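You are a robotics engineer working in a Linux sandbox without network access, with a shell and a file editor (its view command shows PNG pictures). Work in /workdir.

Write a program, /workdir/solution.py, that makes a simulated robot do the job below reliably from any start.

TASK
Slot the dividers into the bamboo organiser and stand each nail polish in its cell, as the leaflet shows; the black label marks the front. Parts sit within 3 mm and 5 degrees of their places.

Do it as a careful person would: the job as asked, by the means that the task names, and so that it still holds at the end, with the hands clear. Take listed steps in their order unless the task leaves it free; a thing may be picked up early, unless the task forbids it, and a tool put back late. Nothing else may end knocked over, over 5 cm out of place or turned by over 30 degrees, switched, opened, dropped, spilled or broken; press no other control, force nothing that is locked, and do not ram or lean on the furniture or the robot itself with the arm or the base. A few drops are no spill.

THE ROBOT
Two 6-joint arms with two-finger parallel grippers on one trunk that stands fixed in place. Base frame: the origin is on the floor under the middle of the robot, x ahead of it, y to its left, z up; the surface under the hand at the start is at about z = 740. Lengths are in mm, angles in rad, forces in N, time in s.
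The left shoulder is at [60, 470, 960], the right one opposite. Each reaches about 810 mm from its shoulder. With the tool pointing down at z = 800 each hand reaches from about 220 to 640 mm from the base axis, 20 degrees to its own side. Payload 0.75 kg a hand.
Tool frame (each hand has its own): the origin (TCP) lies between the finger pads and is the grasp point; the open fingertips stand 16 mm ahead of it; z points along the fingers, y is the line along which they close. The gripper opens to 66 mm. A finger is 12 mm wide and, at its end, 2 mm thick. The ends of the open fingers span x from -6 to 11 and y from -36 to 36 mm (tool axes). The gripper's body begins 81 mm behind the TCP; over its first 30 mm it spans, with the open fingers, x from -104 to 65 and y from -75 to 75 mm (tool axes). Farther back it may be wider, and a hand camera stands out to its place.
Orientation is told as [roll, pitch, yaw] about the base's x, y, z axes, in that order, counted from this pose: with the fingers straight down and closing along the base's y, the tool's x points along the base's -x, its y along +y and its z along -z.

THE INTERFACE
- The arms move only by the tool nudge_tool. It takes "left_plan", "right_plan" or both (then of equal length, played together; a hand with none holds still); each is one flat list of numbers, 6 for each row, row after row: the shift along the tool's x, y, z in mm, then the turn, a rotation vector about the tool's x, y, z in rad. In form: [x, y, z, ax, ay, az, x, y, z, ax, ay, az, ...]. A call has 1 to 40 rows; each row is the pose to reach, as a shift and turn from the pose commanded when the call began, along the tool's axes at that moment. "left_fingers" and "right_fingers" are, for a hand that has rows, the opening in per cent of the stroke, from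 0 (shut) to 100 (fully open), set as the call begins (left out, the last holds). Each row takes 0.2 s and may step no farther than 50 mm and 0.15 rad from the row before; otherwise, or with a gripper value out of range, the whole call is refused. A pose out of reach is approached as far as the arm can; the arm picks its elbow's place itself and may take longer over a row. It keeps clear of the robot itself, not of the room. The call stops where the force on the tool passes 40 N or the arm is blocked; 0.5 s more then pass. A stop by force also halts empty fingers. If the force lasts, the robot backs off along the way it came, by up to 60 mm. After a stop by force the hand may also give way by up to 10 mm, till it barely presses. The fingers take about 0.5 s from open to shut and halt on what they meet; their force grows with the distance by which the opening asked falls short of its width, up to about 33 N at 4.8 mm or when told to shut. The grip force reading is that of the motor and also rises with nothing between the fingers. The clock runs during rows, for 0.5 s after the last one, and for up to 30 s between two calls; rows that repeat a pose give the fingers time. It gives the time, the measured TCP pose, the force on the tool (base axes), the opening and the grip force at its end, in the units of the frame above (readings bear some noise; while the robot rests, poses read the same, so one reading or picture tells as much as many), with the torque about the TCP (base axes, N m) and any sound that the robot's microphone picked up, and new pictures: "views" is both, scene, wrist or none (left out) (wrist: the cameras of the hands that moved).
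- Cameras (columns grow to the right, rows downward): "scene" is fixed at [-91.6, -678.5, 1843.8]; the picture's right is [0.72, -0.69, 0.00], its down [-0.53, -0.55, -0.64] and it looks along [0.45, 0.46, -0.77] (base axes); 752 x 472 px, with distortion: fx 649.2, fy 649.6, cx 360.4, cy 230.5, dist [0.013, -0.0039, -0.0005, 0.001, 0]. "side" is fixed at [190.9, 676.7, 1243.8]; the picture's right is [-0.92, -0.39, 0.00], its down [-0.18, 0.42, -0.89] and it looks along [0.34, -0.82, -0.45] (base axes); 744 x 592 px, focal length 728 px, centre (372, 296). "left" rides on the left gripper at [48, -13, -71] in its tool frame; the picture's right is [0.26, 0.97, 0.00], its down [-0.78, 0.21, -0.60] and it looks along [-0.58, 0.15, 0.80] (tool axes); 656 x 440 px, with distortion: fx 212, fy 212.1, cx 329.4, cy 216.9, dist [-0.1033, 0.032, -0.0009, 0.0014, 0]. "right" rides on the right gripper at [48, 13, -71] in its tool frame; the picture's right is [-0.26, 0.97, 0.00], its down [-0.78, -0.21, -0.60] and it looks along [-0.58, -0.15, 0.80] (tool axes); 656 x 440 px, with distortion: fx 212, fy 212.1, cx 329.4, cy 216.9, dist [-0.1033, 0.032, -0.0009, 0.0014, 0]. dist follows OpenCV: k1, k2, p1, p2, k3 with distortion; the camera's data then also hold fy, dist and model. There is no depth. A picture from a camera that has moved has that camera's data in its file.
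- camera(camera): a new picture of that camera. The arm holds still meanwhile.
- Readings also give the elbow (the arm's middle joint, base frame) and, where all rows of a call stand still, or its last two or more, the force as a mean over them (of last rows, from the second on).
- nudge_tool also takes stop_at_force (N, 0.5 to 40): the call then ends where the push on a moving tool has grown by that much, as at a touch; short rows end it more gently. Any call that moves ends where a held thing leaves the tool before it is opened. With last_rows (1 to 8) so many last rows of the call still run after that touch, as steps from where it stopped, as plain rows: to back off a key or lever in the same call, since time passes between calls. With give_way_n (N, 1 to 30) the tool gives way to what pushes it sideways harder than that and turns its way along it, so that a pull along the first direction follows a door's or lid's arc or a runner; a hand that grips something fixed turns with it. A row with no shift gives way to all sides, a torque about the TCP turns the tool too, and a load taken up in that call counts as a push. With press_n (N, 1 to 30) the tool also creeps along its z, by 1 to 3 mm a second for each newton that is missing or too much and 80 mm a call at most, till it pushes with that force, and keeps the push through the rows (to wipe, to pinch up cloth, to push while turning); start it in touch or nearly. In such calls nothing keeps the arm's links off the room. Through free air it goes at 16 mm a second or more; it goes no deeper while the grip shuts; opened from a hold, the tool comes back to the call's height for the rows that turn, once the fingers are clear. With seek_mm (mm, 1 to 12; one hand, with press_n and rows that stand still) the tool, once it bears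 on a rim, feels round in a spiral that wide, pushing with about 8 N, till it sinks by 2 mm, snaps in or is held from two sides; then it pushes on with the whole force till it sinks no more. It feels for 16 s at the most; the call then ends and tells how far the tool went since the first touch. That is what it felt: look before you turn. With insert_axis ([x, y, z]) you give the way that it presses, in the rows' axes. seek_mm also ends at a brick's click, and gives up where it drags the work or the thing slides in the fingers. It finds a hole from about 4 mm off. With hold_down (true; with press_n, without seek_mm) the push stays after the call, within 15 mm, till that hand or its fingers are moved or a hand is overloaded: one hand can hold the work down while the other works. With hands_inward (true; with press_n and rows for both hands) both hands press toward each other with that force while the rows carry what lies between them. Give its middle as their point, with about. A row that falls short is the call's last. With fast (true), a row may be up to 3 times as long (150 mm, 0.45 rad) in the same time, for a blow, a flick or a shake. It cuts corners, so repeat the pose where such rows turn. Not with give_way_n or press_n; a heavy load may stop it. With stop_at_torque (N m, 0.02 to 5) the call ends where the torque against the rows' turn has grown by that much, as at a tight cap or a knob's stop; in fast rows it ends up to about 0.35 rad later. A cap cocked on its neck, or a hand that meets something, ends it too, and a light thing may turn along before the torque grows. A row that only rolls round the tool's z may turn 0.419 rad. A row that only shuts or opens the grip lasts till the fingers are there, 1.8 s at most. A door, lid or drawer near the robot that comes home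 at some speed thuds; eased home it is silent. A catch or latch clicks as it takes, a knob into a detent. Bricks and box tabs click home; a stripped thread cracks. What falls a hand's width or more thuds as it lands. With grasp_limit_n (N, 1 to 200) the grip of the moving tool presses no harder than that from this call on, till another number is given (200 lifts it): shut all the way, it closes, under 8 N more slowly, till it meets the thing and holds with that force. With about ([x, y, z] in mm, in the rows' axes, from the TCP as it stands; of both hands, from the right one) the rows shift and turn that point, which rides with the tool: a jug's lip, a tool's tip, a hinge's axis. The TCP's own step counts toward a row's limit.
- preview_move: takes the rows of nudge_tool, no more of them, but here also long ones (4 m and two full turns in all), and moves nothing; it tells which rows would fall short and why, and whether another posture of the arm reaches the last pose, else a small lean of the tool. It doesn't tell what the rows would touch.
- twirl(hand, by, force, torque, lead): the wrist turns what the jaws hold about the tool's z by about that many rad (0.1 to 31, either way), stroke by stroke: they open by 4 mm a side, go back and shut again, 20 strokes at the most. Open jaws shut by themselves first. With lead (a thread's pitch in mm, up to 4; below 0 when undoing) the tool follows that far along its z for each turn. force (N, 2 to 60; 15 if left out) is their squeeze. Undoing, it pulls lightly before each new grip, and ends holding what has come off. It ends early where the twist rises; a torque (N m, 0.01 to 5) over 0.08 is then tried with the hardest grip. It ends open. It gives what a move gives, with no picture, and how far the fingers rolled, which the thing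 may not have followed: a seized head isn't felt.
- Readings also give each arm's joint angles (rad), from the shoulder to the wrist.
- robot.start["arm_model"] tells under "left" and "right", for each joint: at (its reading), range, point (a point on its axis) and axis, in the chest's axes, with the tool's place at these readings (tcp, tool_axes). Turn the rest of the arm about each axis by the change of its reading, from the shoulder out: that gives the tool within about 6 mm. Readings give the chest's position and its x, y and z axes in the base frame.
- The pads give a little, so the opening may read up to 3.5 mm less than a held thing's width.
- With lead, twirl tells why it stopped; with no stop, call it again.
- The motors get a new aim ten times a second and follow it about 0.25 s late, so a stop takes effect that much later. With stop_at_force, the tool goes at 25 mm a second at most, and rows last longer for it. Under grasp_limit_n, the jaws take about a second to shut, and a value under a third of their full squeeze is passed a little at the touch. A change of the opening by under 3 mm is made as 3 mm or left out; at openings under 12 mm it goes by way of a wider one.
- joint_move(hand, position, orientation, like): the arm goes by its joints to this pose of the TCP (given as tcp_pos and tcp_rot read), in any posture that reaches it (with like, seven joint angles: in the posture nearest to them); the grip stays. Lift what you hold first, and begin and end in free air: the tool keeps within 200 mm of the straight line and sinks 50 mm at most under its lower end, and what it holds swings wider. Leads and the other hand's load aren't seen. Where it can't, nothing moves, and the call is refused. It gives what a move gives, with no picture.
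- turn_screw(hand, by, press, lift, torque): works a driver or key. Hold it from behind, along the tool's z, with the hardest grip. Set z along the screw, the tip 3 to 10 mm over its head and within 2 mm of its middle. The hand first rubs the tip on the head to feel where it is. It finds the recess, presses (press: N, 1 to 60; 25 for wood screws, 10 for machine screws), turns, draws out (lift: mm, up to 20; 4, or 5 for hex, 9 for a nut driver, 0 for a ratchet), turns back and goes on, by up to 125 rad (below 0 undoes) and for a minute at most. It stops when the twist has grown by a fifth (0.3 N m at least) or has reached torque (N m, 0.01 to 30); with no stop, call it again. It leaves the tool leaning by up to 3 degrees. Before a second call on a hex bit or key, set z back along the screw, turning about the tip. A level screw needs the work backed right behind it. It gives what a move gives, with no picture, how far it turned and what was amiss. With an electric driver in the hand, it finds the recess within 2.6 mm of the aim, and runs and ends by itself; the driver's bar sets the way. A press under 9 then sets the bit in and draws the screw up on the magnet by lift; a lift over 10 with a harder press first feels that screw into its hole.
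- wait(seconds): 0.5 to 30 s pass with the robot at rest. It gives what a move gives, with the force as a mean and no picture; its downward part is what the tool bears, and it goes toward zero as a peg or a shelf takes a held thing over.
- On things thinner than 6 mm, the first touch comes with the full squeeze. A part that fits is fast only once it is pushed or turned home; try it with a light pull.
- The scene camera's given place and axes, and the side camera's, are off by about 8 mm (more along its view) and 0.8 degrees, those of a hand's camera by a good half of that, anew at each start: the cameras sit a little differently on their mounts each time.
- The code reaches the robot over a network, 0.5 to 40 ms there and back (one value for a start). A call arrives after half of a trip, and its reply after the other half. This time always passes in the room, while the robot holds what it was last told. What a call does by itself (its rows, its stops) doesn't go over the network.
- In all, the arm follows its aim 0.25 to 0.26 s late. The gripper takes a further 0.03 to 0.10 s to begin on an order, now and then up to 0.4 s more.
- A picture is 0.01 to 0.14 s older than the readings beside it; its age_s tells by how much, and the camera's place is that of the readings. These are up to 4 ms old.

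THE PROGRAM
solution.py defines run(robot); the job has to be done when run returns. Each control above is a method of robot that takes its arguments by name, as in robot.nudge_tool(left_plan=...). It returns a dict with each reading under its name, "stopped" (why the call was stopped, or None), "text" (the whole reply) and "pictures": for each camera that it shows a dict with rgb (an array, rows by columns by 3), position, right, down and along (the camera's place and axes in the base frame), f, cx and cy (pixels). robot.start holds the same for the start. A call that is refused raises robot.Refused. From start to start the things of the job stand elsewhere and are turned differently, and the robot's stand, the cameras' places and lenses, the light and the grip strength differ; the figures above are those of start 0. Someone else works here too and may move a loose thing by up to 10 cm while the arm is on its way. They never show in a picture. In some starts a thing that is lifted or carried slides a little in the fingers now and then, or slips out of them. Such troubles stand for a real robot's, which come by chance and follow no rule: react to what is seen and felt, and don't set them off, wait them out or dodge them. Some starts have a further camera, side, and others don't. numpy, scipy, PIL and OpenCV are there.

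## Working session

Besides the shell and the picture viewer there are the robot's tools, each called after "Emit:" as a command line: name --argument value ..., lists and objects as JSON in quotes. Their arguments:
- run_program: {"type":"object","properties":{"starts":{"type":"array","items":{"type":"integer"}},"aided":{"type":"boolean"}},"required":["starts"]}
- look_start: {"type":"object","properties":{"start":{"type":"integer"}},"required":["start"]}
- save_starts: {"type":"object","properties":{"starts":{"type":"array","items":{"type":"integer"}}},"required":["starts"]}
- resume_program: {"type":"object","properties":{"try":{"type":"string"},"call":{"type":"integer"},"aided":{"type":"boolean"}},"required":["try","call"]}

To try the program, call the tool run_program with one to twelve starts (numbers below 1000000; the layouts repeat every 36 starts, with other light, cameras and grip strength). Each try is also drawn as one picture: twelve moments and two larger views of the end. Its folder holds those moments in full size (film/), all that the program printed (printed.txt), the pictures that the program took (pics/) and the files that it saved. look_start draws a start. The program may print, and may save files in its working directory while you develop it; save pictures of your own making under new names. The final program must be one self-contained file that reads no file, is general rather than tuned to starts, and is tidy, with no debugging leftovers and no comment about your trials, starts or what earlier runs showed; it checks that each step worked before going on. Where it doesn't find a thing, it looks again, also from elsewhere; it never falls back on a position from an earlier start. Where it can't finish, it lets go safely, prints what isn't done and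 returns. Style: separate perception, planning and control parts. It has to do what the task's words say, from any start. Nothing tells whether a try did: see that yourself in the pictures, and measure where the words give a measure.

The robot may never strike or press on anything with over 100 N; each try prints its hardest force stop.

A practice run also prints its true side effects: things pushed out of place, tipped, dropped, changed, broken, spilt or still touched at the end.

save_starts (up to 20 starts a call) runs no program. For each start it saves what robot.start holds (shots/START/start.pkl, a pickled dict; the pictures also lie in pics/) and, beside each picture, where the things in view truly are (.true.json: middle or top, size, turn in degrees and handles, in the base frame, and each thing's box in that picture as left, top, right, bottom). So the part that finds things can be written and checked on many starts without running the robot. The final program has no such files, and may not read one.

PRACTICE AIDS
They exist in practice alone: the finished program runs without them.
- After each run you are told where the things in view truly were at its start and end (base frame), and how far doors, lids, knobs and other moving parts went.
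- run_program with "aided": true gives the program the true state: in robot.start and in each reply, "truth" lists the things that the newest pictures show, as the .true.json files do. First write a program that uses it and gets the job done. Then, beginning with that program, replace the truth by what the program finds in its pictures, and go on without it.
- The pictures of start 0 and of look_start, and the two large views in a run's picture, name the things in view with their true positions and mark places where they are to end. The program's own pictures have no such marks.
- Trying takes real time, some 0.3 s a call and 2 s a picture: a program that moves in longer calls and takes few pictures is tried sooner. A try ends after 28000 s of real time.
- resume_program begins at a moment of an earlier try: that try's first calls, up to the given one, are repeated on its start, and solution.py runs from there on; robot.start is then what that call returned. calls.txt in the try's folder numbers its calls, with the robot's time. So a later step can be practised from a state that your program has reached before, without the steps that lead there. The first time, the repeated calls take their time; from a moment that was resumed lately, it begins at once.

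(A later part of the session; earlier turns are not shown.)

```bash
cd /workdir && cat src/30_vision.py src/40_estimate.py
```

```text
# --------------------------------------------------------------------------------------------------
# Perception, part 1: finding shapes in one picture and fitting them to its edges.
# --------------------------------------------------------------------------------------------------

class View:
    """A picture with its lens, and the part of it that the fingers leave free."""

    def __init__(self, picture, camera, cast=(1, 1, 1)):
        self.camera, self.place = camera, None
        self.rgb = np.minimum(picture["rgb"] / np.array(cast), 255 / max(cast)).astype(np.float32)
        self.focal = np.array([picture["f"], picture.get("fy", picture["f"])])
        self.centre = np.array([picture["cx"], picture["cy"]])
        self.distortion = np.array(picture.get("dist", np.zeros(5)), float)
        self.free = np.zeros(self.rgb.shape[:2], np.uint8)
        self.free[3:-3, 3:-3] = 1

    def project(self, points):
        depth = np.maximum(points[..., 2], 1e-3)
        x, y = np.clip(points[..., 0] / depth, -20, 20), np.clip(points[..., 1] / depth, -20, 20)
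        k1, k2, p1, p2, k3 = self.distortion
        r2 = x * x + y * y
        near = np.minimum(r2, 6.0)
        gain = 1 + near * (k1 + near * (k2 + near * k3))
        return np.stack([x * gain + 2 * p1 * x * y + p2 * (r2 + 2 * x * x),
                         y * gain + p1 * (r2 + 2 * y * y) + 2 * p2 * x * y], -1) * self.focal + self.centre

    def sample(self, pixels, image=None):
        pixels = pixels.astype(np.float32)
        return cv2.remap(self.rgb if image is None else image, pixels[..., 0], pixels[..., 1], cv2.INTER_LINEAR,
                         borderMode=cv2.BORDER_REPLICATE)

    def is_free(self, pixels):
        height, width = self.free.shape
        return self.free[np.clip(np.round(pixels[..., 1]), 0, height - 1).astype(int),
                         np.clip(np.round(pixels[..., 0]), 0, width - 1).astype(int)] > 0

    def mask_fingers(self, tool, opening, margin=6):
        mask = np.zeros_like(self.free)
        mix = np.linspace(0, 1, 7)[:, None, None, None]
        for side, hull in itertools.product((-1, 1), FINGER_HULLS):
            corners = apply(tool, (hull + Y * opening / 2) * (1, side, 1))
            points = (corners[:, None] * mix + corners[None] * (1 - mix)).reshape(-1, 3)
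            pixels = np.clip(self.project(points[points[:, 2] > 3]), -3000, 3000)
            cv2.fillConvexPoly(mask, cv2.convexHull(pixels.astype(np.int32)), 1)
        self.free[cv2.dilate(mask, np.ones((2 * margin + 1,) * 2, np.uint8)) > 0] = 0

    def colour_cast(self):
        """The colour in which the camera shows the grey fingers."""
        fingers = self.rgb[cv2.erode(1 - self.free, np.ones((25, 25), np.uint8)) > 0]
        logs = np.log(np.vstack([fingers[fingers.min(1) > 20], np.ones(3)]))
        return np.exp(np.median(logs - logs.mean(1, keepdims=True), axis=0))


def likeness(rgb, tint):
    """How well the colours of an image match a named tint, from 0 to 1."""
    hue, tolerance, least = TINTS[tint]
    hsv = cv2.cvtColor(rgb.astype(np.float32) / 255, cv2.COLOR_RGB2HSV)
    off = np.degrees(wrap(np.radians(hsv[..., 0] - hue))) / tolerance
    return (np.exp(-off ** 4) * np.clip((hsv[..., 1] - least) / 0.12 + 0.8, 0, 1)
            * np.clip(hsv[..., 2] / 0.06 - 1.5, 0, 1)).astype(np.float32)


class EdgeScan:
    """The visible edge points of a shape at a pose, and what the picture shows across each of them."""

    STEP = 0.5

    def __init__(self, view, shape, place, others, reach, spacing=3.0):
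        eye = inverse(place)[:3, 3]
        rows, tangent = self._visible(view, shape, place, others, spacing)
        self.count = len(rows)
        if not self.count:
            return
        points = apply(place, rows[:, :3])
        self.pixels = view.project(points)
        normal = tangent[:, ::-1] * (1, -1)
        inward = view.project(apply(place, rows[:, :3] - 0.2 * rows[:, 9:12])) - self.pixels
        normal *= np.where((normal * inward).sum(1) < 0, -1, 1)[:, None]
        slope = np.stack([((view.project(points + 0.01 * a) - self.pixels) * normal).sum(1) * 100 for a in (X, Y, Z)], 1)
        self.jacobian = np.hstack([slope, np.cross(points, slope)])
        steps = int(reach / self.STEP) + 1
        self.offsets = np.arange(-steps, steps + 1) * self.STEP
        line = self.pixels[:, None] + normal[:, None] * (np.arange(-steps - 2, steps + 3) * self.STEP)[None, :, None]
        colour = sum(view.sample(line + tangent[:, None] * along) for along in (-1.2, 0, 1.2)) / 3
        if isinstance(shape, BottleShape):
            contrast = self._paint_contrast(colour, shape.colour)
        else:
            contrast = self._wood_contrast(colour, rows[:, 12:], (unit(eye - rows[:, :3]) * rows[:, 9:12]).sum(1) > 0.05)
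        usable = view.is_free(line[:, 2:-2])
        self.response = np.where(usable, contrast ** 2 / (contrast ** 2 + 0.15 ** 2), 0.3)
        change = colour[:, 3:-1] - colour[:, 1:-3] + 0.5 * (colour[:, 4:] - colour[:, :-4])
        self.sharpness = np.linalg.norm(change, axis=2) * (contrast > 0.05) * usable

    @staticmethod
    def _visible(view, shape, place, others, spacing):
        eye = inverse(place)[:3, 3]
        rows = shape.edges(eye)
        points = apply(place, rows[:, :3])
        pixels = view.project(points)
        keep = (points[:, 2] > 8) & view.is_free(pixels)
        rows, pixels = rows[keep], pixels[keep]
        tangent = view.project(apply(place, rows[:, :3] + 0.2 * rows[:, 3:6])) - pixels
        keep = np.diff(np.cumsum(np.linalg.norm(tangent, axis=1) * 5 / spacing).astype(int), prepend=-1) > 0
        rows, tangent = rows[keep], unit(tangent[keep])
        lifted = rows[:, :3] + 0.3 * rows[:, 6:9] + 0.3 * rows[:, 9:12] * (rows[:, 12:] != BORDER)
        keep = ~shape.hides(eye, lifted)
        for other, other_place in others:
            relative = inverse(other_place) @ place
            keep[keep] = ~other.hides(apply(relative, eye), apply(relative, lifted[keep]))
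        return rows[keep], tangent[keep]

    @staticmethod
    def _wood_contrast(colour, kind, wood_beyond):
        """Top faces are lighter than what adjoins them, wood is warmer than all else, fingers are darker."""
        light = np.log(colour[..., :2].mean(2) + 20)
        warmth = np.log((colour[..., 0] + 20) / (colour[..., 2] + 20))
        lighter, warmer = light[:, 4:] - light[:, :-4], warmth[:, 4:] - warmth[:, :-4]
        lighter = (np.maximum(lighter * ((kind == TOP) * 1.0 - (kind == DARK)), 0)
                   + np.abs(lighter) * (0.5 * (kind == OUTLINE) + (kind == CUT)))
        warmer = np.maximum(warmer, 0) * np.where((kind == TOP) & wood_beyond[:, None] | (kind == DARK), 0, 1.3)
        return np.hypot(lighter, warmer)

    @staticmethod
    def _paint_contrast(colour, tint):
        """Any change of colour counts, the more so where it leads inward to the bottle's own hue."""
        logs = np.log(colour + 20)
        step = logs[:, 4:] - logs[:, :-4]
        hue = np.cos(np.radians(TINTS[tint][0] - np.array([0, 120, 240]))) * np.sqrt(2 / 3)
        return 0.7 * np.linalg.norm(step - 0.5 * step.mean(2, keepdims=True), axis=2) + 1.6 * np.maximum(step @ hue, 0)

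    def peaks(self):
        """The offset of the best edge on each line, and its strength."""
        s = self.sharpness
        is_peak = (s[:, 1:-1] >= s[:, :-2]) & (s[:, 1:-1] > s[:, 2:]) & (s[:, :-2] > 0) & (s[:, 2:] > 0)
        nearness = np.exp(-0.5 * (self.offsets[1:-1] / self.offsets[-1] * 1.5) ** 2)
        merit = is_peak * self.response[:, 1:-1] * s[:, 1:-1] ** 0.5 * nearness
        row, best = np.arange(self.count), merit.argmax(1) + 1
        before, at, after = s[row, best - 1], s[row, best], s[row, best + 1]
        found = merit[row, best - 1] > 0
        fine = np.where(found, 0.5 * (before - after) / np.minimum(before - 2 * at + after, -1e-6), 0)
        return self.offsets[best] + fine * self.STEP, self.response[row, best] * found


class Fit:
    """A shape's pose in a picture. Its edges ask for a twist from there with matrix @ twist = target."""

    def __init__(self, view, shape, guess, covariance, others):
        self.view, self.shape, self.others = view, shape, others
        self.pose, self.share, self.count, self.in_view = guess, 0.0, 0, 0
        scale = np.r_[1, 1, 1, 150, 150, 150]
        values, vectors = np.linalg.eigh(covariance * np.outer(scale, scale))
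        basis = vectors * np.sqrt(np.maximum(values, 1e-6)) / scale[:, None]
        random = np.random.default_rng(0)
        for part in (1.0, 0.4, 0.15):
            if not self._search(basis * part, random):
                break
        self._refine(basis, np.linalg.solve(basis, pose_twist(self.pose @ inverse(guess))))

    def _search(self, basis, random):
        """Moves to the pose within the prior whose edges respond best; tells whether the prior was wide."""
        probe = EdgeScan(self.view, self.shape, self.pose, self.others, 1, 6.0)
        if probe.count < 4:
            return False
        reach = float(np.clip(2.5 * np.percentile(np.linalg.norm(probe.jacobian @ basis, axis=1), 80), 3, 70))
        scan = EdgeScan(self.view, self.shape, self.pose, self.others, reach, 5.0 if probe.count > 40 else 2.5)
        if scan.count < 4:
            return False
        effect = scan.jacobian @ basis
        middle, rows = len(scan.offsets) // 2, np.arange(scan.count)
        curvature, axes = np.linalg.eigh(effect.T @ effect / scan.count)
        cloud, blur = random.standard_normal((1500, 6)), reach / 7
        while True:
            smooth = cv2.dilate(scan.response.astype(np.float32), np.ones((1, 2 * int(blur) + 1), np.uint8))
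            smooth = cv2.GaussianBlur(smooth, (0, 1), max(blur / scan.STEP * 0.7, 0.5))
            smooth[:, [0, -1]] = 0.1
            for _ in range(2):
                columns = np.clip(np.rint(cloud @ effect.T / scan.STEP).astype(int) + middle, 0, 2 * middle)
                best = cloud[np.argsort(0.003 * (cloud ** 2).sum(1) - smooth[rows, columns].mean(1))[:60]]
                scatter = axes / np.sqrt(np.maximum(curvature, 0) / (0.5 * blur) ** 2 + 6)
                cloud = np.vstack([best, np.repeat(best, 9, 0) + random.standard_normal((540, 6)) @ scatter.T])
            if blur < 1:
                self.pose = twist_pose(basis @ best[0]) @ self.pose
                return reach > 8
            blur *= 0.65

    def _refine(self, basis, moved):
        for reach, tolerance in ((4, 2.0), (3, 1.2), (2, 0.8), (2, 0.6)):
            scan = EdgeScan(self.view, self.shape, self.pose, self.others, reach)
            if scan.count < 8:
                return
            offset, strength = scan.peaks()
            effect, step = scan.jacobian @ basis, np.zeros(6)
            for _ in range(4):
                weight = strength / (1 + ((offset - effect @ step) / tolerance) ** 2) ** 2
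                step = np.linalg.solve(effect.T @ (effect * weight[:, None]) + np.eye(6), effect.T @ (weight * offset) - moved)
            moved = moved + step
            self.pose = twist_pose(basis @ step) @ self.pose
        residual = offset - effect @ step
        self.pixels, self.good = scan.pixels, (strength > 0.3) & (np.abs(residual) < 1.0)
        self.in_view, self.count, self.share = scan.count, int(self.good.sum()), float(self.good.mean())
        self.surprise = float(np.linalg.norm(moved))
        if isinstance(self.shape, BottleShape):
            self.share *= min(1.0, self._fill() / 0.3)
        orthogonal, self.matrix = np.linalg.qr(scan.jacobian * np.sqrt(weight)[:, None])
        self.target = orthogonal.T @ (residual * np.sqrt(weight))

    def _fill(self):
        """How much of what lies just inside a bottle's outline has its colour."""
        axis = self.view.project(apply(self.pose, np.outer([20, 30, 50, 60, 70], Z)))
        nearest = axis[np.linalg.norm(self.pixels[:, None] - axis, axis=2).argmin(1)]
        inside = np.stack([self.pixels + (nearest - self.pixels) * part for part in (0.25, 0.5)])
        return likeness(self.view.sample(inside), self.shape.colour).mean()


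def table_grid(height, cell):
    x, y = np.meshgrid(np.arange(150, 860, cell), np.arange(-720, 720, cell), indexing="ij")
    return np.stack([x, y, np.full(x.shape, height)], -1).astype(float)


def propose_wood(view, shape, count=6, cell=5.0):
    """Poses on the table where the picture's bamboo-coloured patches resemble the shape, best first."""
    grid = table_grid(TABLE + shape.boxes[..., 2].mean() + 8, cell)
    pixels = view.project(apply(inverse(view.place), grid))
    wood = np.where(view.is_free(pixels), view.sample(pixels, likeness(view.rgb, "bamboo")), 0.35).astype(np.float32)
    offsets = np.stack(np.meshgrid(*[np.arange(-44, 45) * cell] * 2, indexing="ij"), -1)
    yaws, scores = np.radians(np.arange(-90, 90, 7.5)), []
    for yaw in yaws:
        local = (offsets @ turn(Z, yaw)[:2, :2])[:, :, None]
        outside = np.maximum(np.maximum(shape.boxes[:, 0, :2] - local, local - shape.boxes[:, 1, :2]), 0)
        distance = np.linalg.norm(outside, axis=-1).min(-1)
        on, off = distance < 7, (distance > 28) & (distance < 60)
        scores.append(cv2.filter2D(wood, -1, (on / on.sum() - off / off.sum()).astype(np.float32)))
    scores, found = np.array(scores), []
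    for _ in range(count):
        k, i, j = np.unravel_index(scores.argmax(), scores.shape)
        if scores[k, i, j] < 0.15:
            break
        found.append(flat_pose(*grid[i, j, :2], TABLE, yaws[k]))
        scores[np.arange(k - 2, k + 3) % len(yaws), max(i - 4, 0):i + 5, max(j - 4, 0):j + 5] = -1
    return found


def propose_bottles(view, colour, count=3, cell=4.0):
    """Poses of a standing bottle whose outline this colour fills, best first."""
    feet = table_grid(TABLE + TRAY_FLOOR, cell)
    toward = unit(view.place[:3, 3] - feet)
    across = unit(np.cross(Z, toward))
    upward = np.cross(toward, across)
    top, foot = Z * BOTTLE_HEIGHT + upward * CAP_RADIUS * toward[..., 2:], -upward * BODY_RADIUS * toward[..., 2:]
    inside = [Z * z + across * s for z, s in ((32, -12), (32, 12), (24, 0), (42, 0), (56, 0), (68, 0))]
    inside += [top - upward * 3, top - upward * 7]
    outside = [Z * z + across * s for z, s in ((20, -25), (20, 25), (50, -22), (50, 22), (72, -17), (72, 17))]
    outside += [top + upward * 10, foot - upward * 4, foot - upward * 10]
    image = likeness(view.rgb, colour) * view.free
    filled, spilt = (np.mean([view.sample(view.project(apply(inverse(view.place), feet + offset)), image) for offset in offsets], axis=0)
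                     for offsets in (inside, outside))
    scores, found = cv2.GaussianBlur(filled - spilt, (0, 0), 0.8), []
    for _ in range(count):
        i, j = np.unravel_index(scores.argmax(), scores.shape)
        if scores[i, j] < 0.35:
            break
        found.append(pose(feet[i, j]))
        scores[max(i - 5, 0):i + 6, max(j - 5, 0):j + 6] = -1
    return found


def unexplained(view, tint, known):
    """An image that is 1 where the tint shows, -1 where it does not, and 0 on the fingers and on these known points."""
    pixels = view.project(apply(inverse(view.place), known))
    covered = np.zeros_like(view.free)
    covered[tuple(np.rint(pixels[view.is_free(pixels)]).astype(int).T[::-1])] = 1
    return (2 * likeness(view.rgb, tint) - 1) * view.free * (1 - cv2.dilate(covered, np.ones((7, 7), np.uint8)))


def propose_dropped(views, shape, tint, known):
    """The pose, however tilted, in which a shape covers most of what is unexplained in all the views; or None."""
    images, random = [unexplained(view, tint, known) for view in views], np.random.default_rng(0)

    def evidence(points, blur):
        return np.mean([view.sample(view.project(apply(inverse(view.place), points)), cv2.GaussianBlur(image, (0, 0), blur))
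                        for view, image in zip(views, images)], axis=0)

    points = shape.filling(5.0)
    lying = pose(points.mean(0), turn(Y, -np.pi / 2 * isinstance(shape, BottleShape)))
    points = apply(inverse(lying), random.permutation(points)[:90])
    grid = np.vstack([table_grid(TABLE + height, 6.0) for height in range(4, 70, 8)])
    scores = evidence(grid, 2.0)
    places = random.choice(grid[scores >= scores.max() - 0.25], 6000)
    angles = random.uniform(-np.pi, np.pi, places.shape) * (1, 0.08, 1) - np.outer(random.random(len(places)) < 0.2, Y) * np.pi / 2
    turns, reach = Rotation.from_euler("xyz", angles), np.abs(points[:, 0]).max()
    for size in np.geomspace(12, 0.8, 12):
        cloud = points @ turns.as_matrix().transpose(0, 2, 1) + places[:, None]
        merits = evidence(cloud, max(size / 3, 1)).mean(1) - 0.02 * np.maximum(TABLE + 1 - cloud[..., 2].min(1), 0)
        best = np.repeat(np.argsort(-merits)[:100], 15)
        noise = random.standard_normal((len(best), 6)) * size * (np.arange(len(best)) % 15 > 0)[:, None]
        places = places[best] + turns[best].apply(noise[:, :3] * (reach / 80, 0.6, 0.6))
        turns = turns[best] * Rotation.from_rotvec(noise[:, 3:] / (25, reach, reach))
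    return pose(places[0], turns[0].as_matrix()) @ inverse(lying) if merits.max() > 0.1 else None
# --------------------------------------------------------------------------------------------------
# Perception, part 2: one Kalman filter over the arms' errors, the cameras' mounts and the parts' poses.
# --------------------------------------------------------------------------------------------------

class Frame:
    """A pose within a parent frame, with six error terms: a twist along its own axes."""

    def __init__(self, parent, local, terms):
        self.parent, self.local, self.terms = parent, local, terms

    def effect(self, place):
        return adjoint(place)

    def correct(self, error):
        self.local = self.local @ twist_pose(error)


class ArmFrame(Frame):
    """The end of an arm, whose six error terms are offsets of the joints' readings."""

    def __init__(self, chain, terms):
        super().__init__(None, np.eye(4), terms)
        self.chain, self.offsets = chain, np.zeros(6)

    def read(self, angles):
        self.angles = angles
        self.local, self.twists = self.chain.forward(angles + self.offsets)

    def effect(self, place):
        return self.twists

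    def correct(self, error):
        self.offsets = self.offsets + error
        self.read(self.angles)


class Estimate:
    """A tree of named frames with the joint covariance of their errors."""

    def __init__(self):
        self.frames, self.covariance = {}, np.zeros((0, 0))

    def _terms(self, name, covariance):
        if name in self.frames:
            terms = self.frames[name].terms
        else:
            terms = slice(len(self.covariance), len(self.covariance) + 6)
            self.covariance = np.pad(self.covariance, (0, 6))
        self.covariance[terms], self.covariance[:, terms] = 0, 0
        self.covariance[terms, terms] = covariance
        return terms

    def put(self, name, parent, local, covariance):
        self.frames[name] = Frame(parent, local, self._terms(name, covariance))

    def put_arm(self, name, chain, covariance):
        self.frames[name] = ArmFrame(chain, self._terms(name, covariance))

    def loosen(self, name, covariance):
        terms = self.frames[name].terms
        self.covariance[terms, terms] += covariance

    def fade(self, name, keep, covariance):
        """Lets a frame's error relax toward zero with this covariance, keeping a part of it."""
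        frame = self.frames[name]
        frame.local = twist_pose(pose_twist(frame.local) * keep)
        self.covariance[frame.terms] *= keep
        self.covariance[:, frame.terms] *= keep
        self.loosen(name, covariance * (1 - keep ** 2))

    def _locate(self, name):
        if name is None:
            return np.eye(4), np.zeros((6, len(self.covariance)))
        frame = self.frames[name]
        place, jacobian = self._locate(frame.parent)
        place = place @ frame.local
        jacobian[:, frame.terms] += frame.effect(place)
        return place, jacobian

    def relation(self, name, within):
        """A frame's pose within another, and how the error terms move it there."""
        (place, jacobian), (base, base_jacobian) = self._locate(name), self._locate(within)
        return inverse(base) @ place, adjoint(inverse(base)) @ (jacobian - base_jacobian)

    def pose(self, name, within=None):
        return self.relation(name, within)[0]

    def predict(self, name, within):
        place, jacobian = self.relation(name, within)
        return place, jacobian @ self.covariance @ jacobian.T

    def learn(self, name, within, fit):
        total = np.zeros(len(self.covariance))
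        for _ in range(3):
            place, jacobian = self.relation(name, within)
            effect = fit.matrix @ jacobian
            gain = np.linalg.solve(effect @ self.covariance @ effect.T + np.eye(6), effect @ self.covariance).T
            error = gain @ (fit.target - fit.matrix @ pose_twist(place @ inverse(fit.pose)) + effect @ total)
            for frame in self.frames.values():
                frame.correct((error - total)[frame.terms])
            total = error
        self.covariance -= gain @ effect @ self.covariance
        self.covariance = (self.covariance + self.covariance.T) / 2
```

```bash
cd /workdir && cat src/50_scene.py src/60_planning.py
```

```text
# --------------------------------------------------------------------------------------------------
# Perception, part 3: what stands where. Things are frames in the estimate that have a shape.
# --------------------------------------------------------------------------------------------------

SIDES = ("left", "right")
JOINT_OFFSETS = np.diag(np.array([0.025, 0.015, 0.015, 0.045, 0.025, 0.05]) ** 2)
WOBBLE = spread(0.7, 0.15)


def title(name):
    return f"the {name} bottle" if name in CELLS else f"a {DIVIDER_KINDS[name]} divider" if name in SLOTS else f"the {name}"


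def level_spread(shift, degrees):
    return spread((shift, shift, 0.2), (0.05, 0.05, degrees))


def pivot_spread(fingers, shift, degrees):
    """The covariance of a held thing that slides between the pads and pivots about them."""
    effect = adjoint(fingers @ pose(PAD_MIDDLE))
    return effect @ spread((shift, 0.1, shift), (0.3, degrees, 0.3)) @ effect.T


def told_tool(reply, side):
    rotation = Rotation.from_euler("xyz", reply[f"{side}_tcp_rot"]).as_matrix()
    return pose(reply[f"{side}_tcp_pos"], rotation @ DOWNWARD)


def told_camera(picture):
    axes = np.array([picture["right"], picture["down"], picture["along"]]).T
    return pose(picture["position"], Rotation.from_matrix(axes).as_matrix())


def nearest_half_turn(where, reference):
    """The pose, or the same turned by half a turn about its z, whichever is nearer to the reference."""
    return where if where[:3, 0] @ reference[:3, 0] >= 0 else where @ HALF_TURN


def middle_of(name):
    return Z * (BOTTLE_HEIGHT if name in CELLS else -DIVIDER_HEIGHT) / 2


class Scene(Estimate):
    def __init__(self, start):
        super().__init__()
        self.chains, self.casts, self.angles, self.opening, self.shapes, self.lost = {}, {}, {}, {}, {}, set()
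        self.put("table", None, pose((0, 0, TABLE)), spread((0, 0, 2), 0.05))
        chest = pose(start["chest position"], np.array(start["chest axes"]).T)
        for side in SIDES:
            self.chains[side] = Chain(start["arm_model"][side], chest)
            self.put_arm(f"{side} arm", self.chains[side], JOINT_OFFSETS)
            self.put(f"{side} tool", f"{side} arm", np.eye(4), WOBBLE)
            self.put(f"{side} fingers", f"{side} tool", np.eye(4), spread(0.2, 0.15))
            mount = inverse(told_tool(start, side)) @ told_camera(start["pictures"][side])
            self.put(f"{side} camera", f"{side} tool", mount, spread((3.5, 3.5, 6.5), 0.4))
            view = View(start["pictures"][side], f"{side} camera")
            view.mask_fingers(inverse(mount), start[f"{side}_gripper_width"])
            self.casts[side] = view.colour_cast()
        self.read(start)

    def read(self, reply):
        """Takes over the joints' and the grippers' readings."""
        for side in SIDES:
            angles = self.chains[side].refine(np.array(reply[f"{side}_joint angles"])[Chain.JOINTS], reply[f"{side}_tcp_pos"])
            travel = np.abs(angles - self.angles.get(side, angles)).max()
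            if travel > 0.002:
                self.fade(f"{side} tool", 0.85 * np.exp(-travel / 0.3), WOBBLE)
            self.angles[side], self.opening[side] = angles, reply[f"{side}_gripper_width"]
            self.frames[f"{side} arm"].read(angles)

    def view(self, picture, side):
        """A hand camera's picture made ready for fitting; empty fingers in it tell how the camera sits on the hand."""
        view = View(picture, f"{side} camera", self.casts[side])
        if not self.held(side) and self.opening[side] > 15:
            fit = Fit(view, finger_shape(self.opening[side]), *self.predict(f"{side} fingers", view.camera), [])
            if fit.share > 0.75:
                self.learn(f"{side} fingers", view.camera, fit)
        view.mask_fingers(self.pose(f"{side} tool", view.camera), self.opening[side])
        view.place = self.pose(view.camera)
        return view

    # What is where

    def knows(self, name):
        return name in self.frames and bool(self.members(name))

    def parent(self, name):
        return self.frames[name].parent

    def held(self, side):
        return next((name for name in self.shapes if self.parent(name) == f"{side} fingers"), None)

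    def is_upright(self, name):
        return self.pose(name)[2, 2] > 0.94

    def others(self, *names):
        """The things whose poses are known, but for these."""
        return [other for other in self.shapes if other not in names and other not in self.lost]

    def members(self, name):
        """The things whose edges are fitted together under this name."""
        carried = [other for other in SLOTS if other in self.shapes and self.parent(other) == name and self.is_upright(other)]
        return carried + [name] * (name in self.shapes)

    def shape(self, name):
        members = self.members(name)
        if members != [name]:
            return joined([(self.shapes[member], self.pose(member, name)) for member in members])
        return FALLEN_DIVIDERS[DIVIDER_KINDS[name]] if name in SLOTS and not self.is_upright(name) else self.shapes[name]

    def obstacles(self, but):
        """Points on all things that stand about, but for one."""
        return np.vstack([apply(self.pose(name), self.shapes[name].surface()) for name in self.others(but)]
                         + [apply(self.pose("rack"), RACK_POSTS)])

    def support(self, point):
        """What carries a part at this point along, if it moves."""
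        inside = np.abs(apply(inverse(self.pose("organiser")), point)[:2]) < ORGANISER_HALF
        return "organiser" if inside.all() else "table"

    def place(self, name, parent, where, covariance):
        """Puts a thing at a pose in the base frame, to move with the parent from now on."""
        self.put(name, parent, inverse(self.pose(parent)) @ where, covariance)

    def lose(self, name):
        """Gives up a part's pose, but for where it was last."""
        self.place(name, "table", self.pose(name), spread(10, 3))
        self.lost.add(name)

    def pinch(self, side, name, covariance):
        """Hands a part over to shut fingers, which have turned it square to their pads and centred it."""
        local = self.pose(name, f"{side} fingers")
        if name in CELLS:
            pivot, across = Z * CAP_MIDDLE, unit(Y - local[:3, 2] * local[1, 2])
        elif self.opening[side] > DIVIDER_HEIGHT / 2:
            pivot, across = middle_of(name), local[:3, 2] * np.sign(local[1, 2])
        else:
            local = nearest_half_turn(local, pose(rotation=DOWNWARD))
            pivot, across = -Z * DIVIDER_HEIGHT, local[:3, 1] * np.sign(local[1, 1])
        local = turn_about(apply(local, pivot), unit(np.cross(across, Y)), np.arccos(min(across[1], 1))) @ local
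        self.put(name, f"{side} fingers", shifted(local, -Y * apply(local, pivot)[1]), covariance)

    # What the pictures show

    def fit(self, view, name):
        others = [(self.shapes[other], self.pose(other, view.camera)) for other in self.others(*self.members(name))]
        others += [(hand_shape(self.opening[side]), self.pose(f"{side} tool", view.camera))
                   for side in SIDES if view.camera != f"{side} camera"]
        guess, covariance = self.predict(name, view.camera)
        return Fit(view, self.shape(name), guess, 1.5 * covariance, others)

    def track(self, view, name):
        """Refines a thing's pose: True if it is seen there, False if it is not, None if it is out of view."""
        fit = self.fit(view, name)
        if fit.in_view < 15:
            return None
        if fit.share < 0.55:
            return False
        self.learn(name, view.camera, fit)
        return True

    def _try_poses(self, view, name, parent, poses, covariance, least, slack=0):
        """Puts a thing at the best of some proposed poses, if that fits well; else leaves all as it was."""
        before = dict(self.frames), self.covariance.copy()
        best = None
        for where in poses:
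            self.place(name, parent, where, covariance)
            fit = self.fit(view, name)
            if fit.share > 0.6 and fit.count >= least and (best is None or fit.count * fit.share > best[0]):
                best = fit.count * fit.share, where, fit
        if best is None:
            self.frames, self.covariance = before
            return False
        self.place(name, parent, best[1], covariance + slack)
        self.learn(name, view.camera, best[2])
        self.lost.discard(name)
        return True

    def _introduce(self, name):
        self.put(name, "table", np.eye(4), np.zeros((6, 6)))
        if name == "rack":
            for divider, kind in DIVIDER_KINDS.items():
                self.put(divider, "rack", RACK_PLACES[divider], spread((0.7, 0.4, 0.2), (0.5, 0.1, 0.2)))
                self.shapes[divider] = DIVIDERS[kind]
        else:
            self.shapes[name] = BottleShape(name) if name in CELLS else ORGANISER

    def find(self, view, name):
        """Searches the whole picture for the organiser, the rack or a standing bottle."""
        new = not self.knows(name)
        if new:
            self._introduce(name)
        if name in CELLS:
            found = self._try_poses(view, name, "table", propose_bottles(view, name), spread((10, 10, 2), (0.3, 0.3, 0)), 15,
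                                    spread((60, 60, 0), 0))
        else:
            poses = [where if new else nearest_half_turn(where, self.pose(name)) for where in propose_wood(view, self.shape(name))]
            found = self._try_poses(view, name, "table", poses, level_spread(14, 5), 80, spread((60, 60, 0), (0, 0, 20)))
        if new and not found:
            for member in self.members(name):
                del self.shapes[member]
        return found

    def suspect(self, views, name):
        """Where, by pictures from several sides, a lost part seems to stand or lie; or None."""
        known = np.vstack([apply(self.pose(other), self.shapes[other].filling(3.0)) for other in self.others(name)])
        return propose_dropped(views, self.shapes[name], name if name in CELLS else "bamboo", known)

    def confirm(self, view, name, where):
        """Puts a lost part at about this pose, if the picture shows it there."""
        middle = apply(where, middle_of(name))
        if name in SLOTS:
            poses, covariance = [where, where @ turn_about(middle_of(name), X, np.pi)], spread((5, 3, 3), (9, 1.5, 1.5))
        elif where[2, 2] > 0.9:
            poses, covariance = [pose(middle - middle_of(name))], spread((5, 5, 3), (1, 1, 0))
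        else:
            poses, covariance = [where], spread(4, (7, 7, 0))
        return self._try_poses(view, name, self.support(middle), poses, covariance, 20)

    def label_side(self, view):
        """1 if the label is seen on the organiser's front wall, -1 if on its back wall, else 0."""
        place, darkness = self.pose("organiser", view.camera), {}
        for side in (1, -1):
            x = -side * (ORGANISER_HALF[0] - WALL / 2)
            pixels = view.project(apply(place, [[(x, y, RIM) for y in (-19, -16, 16, 19)],
                                                [(x, y, RIM) for y in (-55, -45, 45, 55)]]))
            if view.is_free(pixels).all():
                middle, beside = np.median(view.sample(pixels)[..., 0], axis=1)
                darkness[side] = 1 - middle / beside
        side = max(darkness, key=darkness.get, default=0)
        return side if side and darkness[side] > 0.25 else 0
# --------------------------------------------------------------------------------------------------
# Planning: grips, and where the organiser has to stand for the left hand to reach all its slots and
# the right hand all its cells.
# --------------------------------------------------------------------------------------------------

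TILTS = np.radians([10, 15, 20, 25, 30, 34, 38, 42])
DIVIDER_TILTS = TILTS[:6]
EASY_REACH = 18.0
DIVIDER_LIFT, BOTTLE_CARRY = 62.0, TABLE + FLOOR + BOTTLE_HEIGHT + 20
STAND_FRONT, STAND_TOP = 188.0, 845.0
HAND_CORNERS = np.array([(x, side * y, z) for x, y, z in ((67, 28, -71), (40, 75, -81), (-40, 75, -81), (-115, 25, -95))
                         for side in (-1, 1)], float)
MOST_EFFORT = 48.0
WALL_OPENING, DIVIDER_OPENING, BOTTLE_OPENING, BOTTLE_RELEASE = 38.0, 20.0, 44.0, 32.0


def edge_grip(along, tilt, depth):
    """The tool's pose for holding a top edge that runs along x, the fingers centred on a point of it."""
    return tool_pose((along + (5 + depth) * np.sin(tilt), 0, -depth), 0, tilt)


def divider_grip(kind, tilt):
    """Dividers are held deep, and midway between two notches, so that the fingers end up inside cells."""
    return edge_grip(0 if kind == "long" else -PITCH / 2, tilt, 15 if tilt < 0.48 else 10)


def bottle_grip(tilt):
    """The tool's pose, in the bottle's frame, with the pads on the middle of its cap."""
    return tool_pose((0, 0, 60), 0, tilt) @ pose((-3.5, 0, -8))


def wall_grips(side):
    """The tool's poses, in the organiser's frame, for holding either side wall; the least tilted first."""
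    return [facing @ pose((0, (1 if side == "left" else -1) * (ORGANISER_HALF[1] - 6), RIM)) @ edge_grip(x, tilt, 4)
            for tilt in TILTS for x in (-0.5 * PITCH, 0.5 * PITCH, -1.5 * PITCH) for facing in (np.eye(4), HALF_TURN)]


def strain(chain, tools, lift):
    """The overreach with the tool at these poses or lifted from them; infinite on the robot's stand."""
    lifted = tools + pose(Z * lift) - np.eye(4)
    corners = (tools[..., None, :3, :3] @ HAND_CORNERS[:, :, None])[..., 0] + tools[..., None, :3, 3]
    on_stand = ((corners[..., 0] < STAND_FRONT) & (corners[..., 2] < STAND_TOP)).any(-1)
    return np.where(on_stand, np.inf, np.maximum(chain.overreach(tools), chain.overreach(lifted)))


def effort(overreach, tilt):
    """A cost that prefers an upright tool and a bent arm."""
    return np.where(overreach > 0, np.inf, np.degrees(tilt) + 1.2 * np.maximum(overreach + EASY_REACH, 0))


def divider_strain(chain, places, kind, tilt):
    """The strain of holding a divider at these poses, with the tool facing away from the shoulder."""
    away = ((places[..., :2, 3] - chain.shoulder[:2]) * places[..., :2, 0]).sum(-1) >= 0
    return strain(chain, np.where(away[..., None, None], places, places @ HALF_TURN) @ divider_grip(kind, tilt), DIVIDER_LIFT)


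def bottle_strain(chain, feet, tilt):
    """The strain of holding a bottle at these feet, or carrying it over them, with the tool facing away from the shoulder."""
    out, _, up = apply(bottle_grip(tilt), chain.wrist)
    radius = np.linalg.norm(feet[..., :2] - chain.shoulder[:2], axis=-1) + out
    return np.maximum(*[chain.excess(radius, foot + up - chain.shoulder[2]) for foot in (TABLE + FLOOR, BOTTLE_CARRY)])


def facing_away(chain, place):
    """A divider's pose or the same turned end for end, whichever points away from the shoulder."""
    return nearest_half_turn(place, flat_pose(0, 0, 0, heading(chain, place[:3, 3])))


def plan_divider(chain, kind, places):
    """A grip that serves for the divider at all these poses, or None."""
    costs = [effort(max(divider_strain(chain, place, kind, tilt) for place in places), tilt) for tilt in DIVIDER_TILTS]
    return divider_grip(kind, DIVIDER_TILTS[int(np.argmin(costs))]) if np.isfinite(min(costs)) else None


def tilt_of(grip):
    return np.arctan2(grip[0, 2], -grip[2, 2])


def entry_pose(kind, inset, near, far):
    """A divider in its slot's frame: drawn back by inset from the near wall, its ends this high over the rim."""
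    half = DIVIDER_HALF[kind]
    return pose((inset - half, 0, near), turn(Y, (near - far) / (2 * half))) @ pose((half, 0, DIVIDER_HEIGHT))


def crowding(tools, opening, points):
    """For each pose of the tool, how deep the nearest of some points lies in the hand, with 3 mm to spare."""
    near = points[cKDTree(tools[:, :3, 3]).query(points)[0] < 190]
    boxes, depths = hand_shape(opening).boxes, np.zeros(len(tools))
    for index, tool in enumerate(tools if len(near) else ()):
        local = apply(inverse(tool), near)[:, None]
        depths[index] = max(0.0, 3 + np.minimum(local - boxes[:, 0], boxes[:, 1] - local).min(-1).max())
    return depths


def bottle_costs(chain, tools, opening, obstacles):
    """The cost of holding a standing bottle with the tool at each of these poses."""
    aside = wrap(np.arctan2(tools[:, 1, 2], tools[:, 0, 2]) - heading(chain, tools[0, :3, 3]))
    costs = effort(strain(chain, tools, BOTTLE_CARRY - TABLE - FLOOR), 0) + 6 * np.abs(aside)
    costs[np.abs(aside) > 1.2] = np.inf
    costs[np.isfinite(costs)] += 5 * crowding(tools[np.isfinite(costs)], opening, obstacles) if np.isfinite(costs).any() else 0
    return costs


def plan_bottle(chain, source, cell, obstacles):
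    """The tool's pose for taking a bottle, and the bottle's pose in its cell: turned as it stood, if that can be."""
    angles = np.radians(np.arange(0, 360, 10))
    turns = np.array([flat_pose(0, 0, 0, angle) for angle in angles])
    turning = 30 * np.minimum(np.abs(wrap(angles[:, None] - angles)), 0.5)
    best = np.inf, None
    for tilt in TILTS[2:]:
        grips = turns @ bottle_grip(tilt)
        costs = (np.degrees(tilt) + turning + bottle_costs(chain, source @ grips, BOTTLE_OPENING, obstacles)[:, None]
                 + bottle_costs(chain, cell @ grips, BOTTLE_RELEASE, obstacles))
        taken, put = np.unravel_index(costs.argmin(), costs.shape)
        if costs[taken, put] < best[0]:
            best = costs[taken, put], (source @ grips[taken], turns[put] @ inverse(turns[taken]))
    return best[1]


def heading(chain, point):
    return np.arctan2(*(point[:2] - chain.shoulder[:2])[::-1])


def rectangle(place, half):
    return apply(place, [(x * half[0], y * half[1], 0) for x, y in ((1, 1), (-1, 1), (-1, -1), (1, -1))])[:, :2]


def clearance(places, obstacles):
    """The gap between the organiser at each of these poses and the nearest of some convex outlines or the stand."""
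    local = np.c_[rectangle(np.eye(4), ORGANISER_HALF), np.zeros(4), np.ones(4)]
    corners = (places[..., None, :2, :] @ local[:, :, None])[..., 0]
    gaps = [corners[..., 0].min(-1) - STAND_FRONT + 22]
    for outline in obstacles:
        normals = np.broadcast_to(unit((np.roll(outline, 1, 0) - outline)[:, ::-1] * (1, -1)), places.shape[:-2] + outline.shape)
        axes = np.concatenate([places[..., :2, :2], np.swapaxes(normals, -1, -2)], -1)
        own, other = corners @ axes, outline @ axes
        gaps.append(np.maximum(own.min(-2) - other.max(-2), other.min(-2) - own.max(-2)).max(-1))
    return np.min(gaps, axis=0)


def wall_costs(chain, side, places):
    """The effort of each wall grip (first axis) with the organiser at each pose."""
    costs = []
    for grip in wall_grips(side):
        tools = places @ grip
        outward = np.where(tools[..., 0, 0] < 0, 0, np.inf)
        costs.append(effort(strain(chain, tools, 30), np.arccos(-grip[2, 2])) + outward)
    return np.array(costs)


def plan_wall_grips(chains, path):
    """A grip for each hand that serves for as much of the path as can be, and how many poses that is."""
    costs = {side: np.maximum.accumulate(wall_costs(chains[side], side, path), axis=1) for side in SIDES}
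    count = min(np.isfinite(costs[side]).sum(1).max() for side in SIDES)
    return {side: wall_grips(side)[costs[side][:, count - 1].argmin()] for side in SIDES}, count


def stage_efforts(chains, places, stage):
    """The least effort of putting in each part of a stage (first axis) with the organiser at each pose."""
    if stage == "bottles":
        strains = [[bottle_strain(chains["right"], (places @ cell)[..., :3, 3], tilt) for tilt in TILTS] for cell in CELLS.values()]
    else:
        strains = [[divider_strain(chains["left"], places @ slot, stage, tilt) for tilt in DIVIDER_TILTS]
                   for name, slot in SLOTS.items() if DIVIDER_KINDS[name] == stage]
    return np.array([np.min([effort(s, tilt) for s, tilt in zip(by_tilt, TILTS)], axis=0) for by_tilt in strains])


class SlideMap:
    """The poses to which both hands can slide the organiser past the obstacles, and the best ways there."""

    GRID = np.arange(296, 700, 8.0), np.arange(-256, 200, 8.0), np.radians(np.arange(-70, 41, 5))
    SCALE = np.array([1, 1, 130])

    def __init__(self, chains, start, obstacles):
        self.chains, self.height = chains, start[2, 3]
        self.facing = np.eye(4) if start[0, 0] > 0 else HALF_TURN
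        cells = np.vstack([self._cell(start), list(itertools.product(*self.GRID))])
        places = np.tile(pose(Z * self.height), (len(cells), 1, 1))
        places[:, :2, 3], places[:, :3, :3] = cells[:, :2], Rotation.from_rotvec(np.outer(cells[:, 2], Z)).as_matrix()
        room = clearance(places, obstacles)
        free = room > min(4, room[0] - 4)
        for side in SIDES:
            free[free] = np.isfinite(wall_costs(chains[side], side, places[free])).any(0)
        free[0] = True
        self.cells, self.places, self.room = cells[free], places[free] @ self.facing, room[free]
        first, second = cKDTree(self.cells * self.SCALE).query_pairs(18.5, output_type="ndarray").T
        length = np.linalg.norm((self.cells[first] - self.cells[second]) * self.SCALE, axis=1) + 0.01
        tightness = np.maximum(18 - np.minimum(self.room[first], self.room[second]), 0)
        graph = coo_matrix((length * (1 + (tightness / 8) ** 2), (first, second)), (len(self.cells),) * 2)
        self.travel, self.previous = dijkstra(graph, directed=False, indices=0, return_predecessors=True)

    def _cell(self, place):
        return np.r_[place[:2, 3], yaw_of(place @ self.facing)]

    def path(self, goal):
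        """Poses from the start to the goal, or as near to it as the organiser gets."""
        misses = np.linalg.norm((self.cells - self._cell(goal)) * self.SCALE, axis=1)
        index = np.where(np.isfinite(self.travel), misses, np.inf).argmin()
        cells = [self._cell(goal)] if misses[index] < 12 else []
        while index >= 0:
            cells.insert(0, self.cells[index])
            index = self.previous[index]
        cells = np.array(cells)
        for _ in range(3):
            cells[1:-1] = (cells[:-2] + cells[1:-1] + cells[2:]) / 3
        return np.array([flat_pose(x, y, self.height, yaw) @ self.facing for x, y, yaw in cells])

    def workplace(self, stages):
        """The pose that suits the first stage and as many after it as can be, or None."""
        usable = np.isfinite(self.travel) & (self.room > 7)
        places = self.places[usable]
        travel = (self.travel[usable] / 25 + np.maximum(15 - self.room[usable], 0)
                  + 5 * np.abs(self.cells[usable, 2] - self.cells[0, 2]))
        by_stage = [stage_efforts(self.chains, places, stage) for stage in stages]
        for count in range(len(stages), 0, -1):
            efforts = np.concatenate(by_stage[:count])
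            costs = np.where(efforts.max(0) < MOST_EFFORT - 8, (efforts.max(0) + efforts.mean(0)) / 2 + travel, np.inf)
            if np.isfinite(costs).any():
                return places[costs.argmin()]
        return None


def viewpoint(chain, point, distance, tilt=0.15, aside=0.0):
    """The tool's pose for its camera to look down at a point from about this distance."""
    return tool_pose(point, heading(chain, point) + aside, tilt) @ pose((0.2 * distance - 48, 0, 71 - distance))


def watching_pose(chain, point, line=None):
    """The tool's pose for the free hand's camera to look at a point from its own side, and well across a line there."""
    options = []
    for degrees, distance, tilt in itertools.product(range(50, 161, 10), (300, 250), (55, 40, 25)):
        yaw = -np.sign(chain.shoulder[1]) * np.radians(degrees)
        eye = point + turn(Z, yaw) @ (-distance, 0, 0.57 * distance)
        tool = tool_pose(eye, yaw, np.radians(tilt)) @ pose((-48, 0, 71))
        cramped = (max(chain.overreach(tool) + 15, 0) + max(eye[0] - 620, 0)
                   + max(270 - np.linalg.norm(apply(tool, chain.wrist) - chain.shoulder), 0))
        lengthwise = 0 if line is None else max(0.64 - abs(line @ turn(Z, yaw) @ Y), 0)
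        options.append((abs(degrees - 110) / 10 - distance / 25 - tilt / 10 + cramped + 40 * lengthwise, tool))
    return next(tool for _, tool in sorted(options, key=lambda option: option[0]) if chain.posture(tool) is not None)
```

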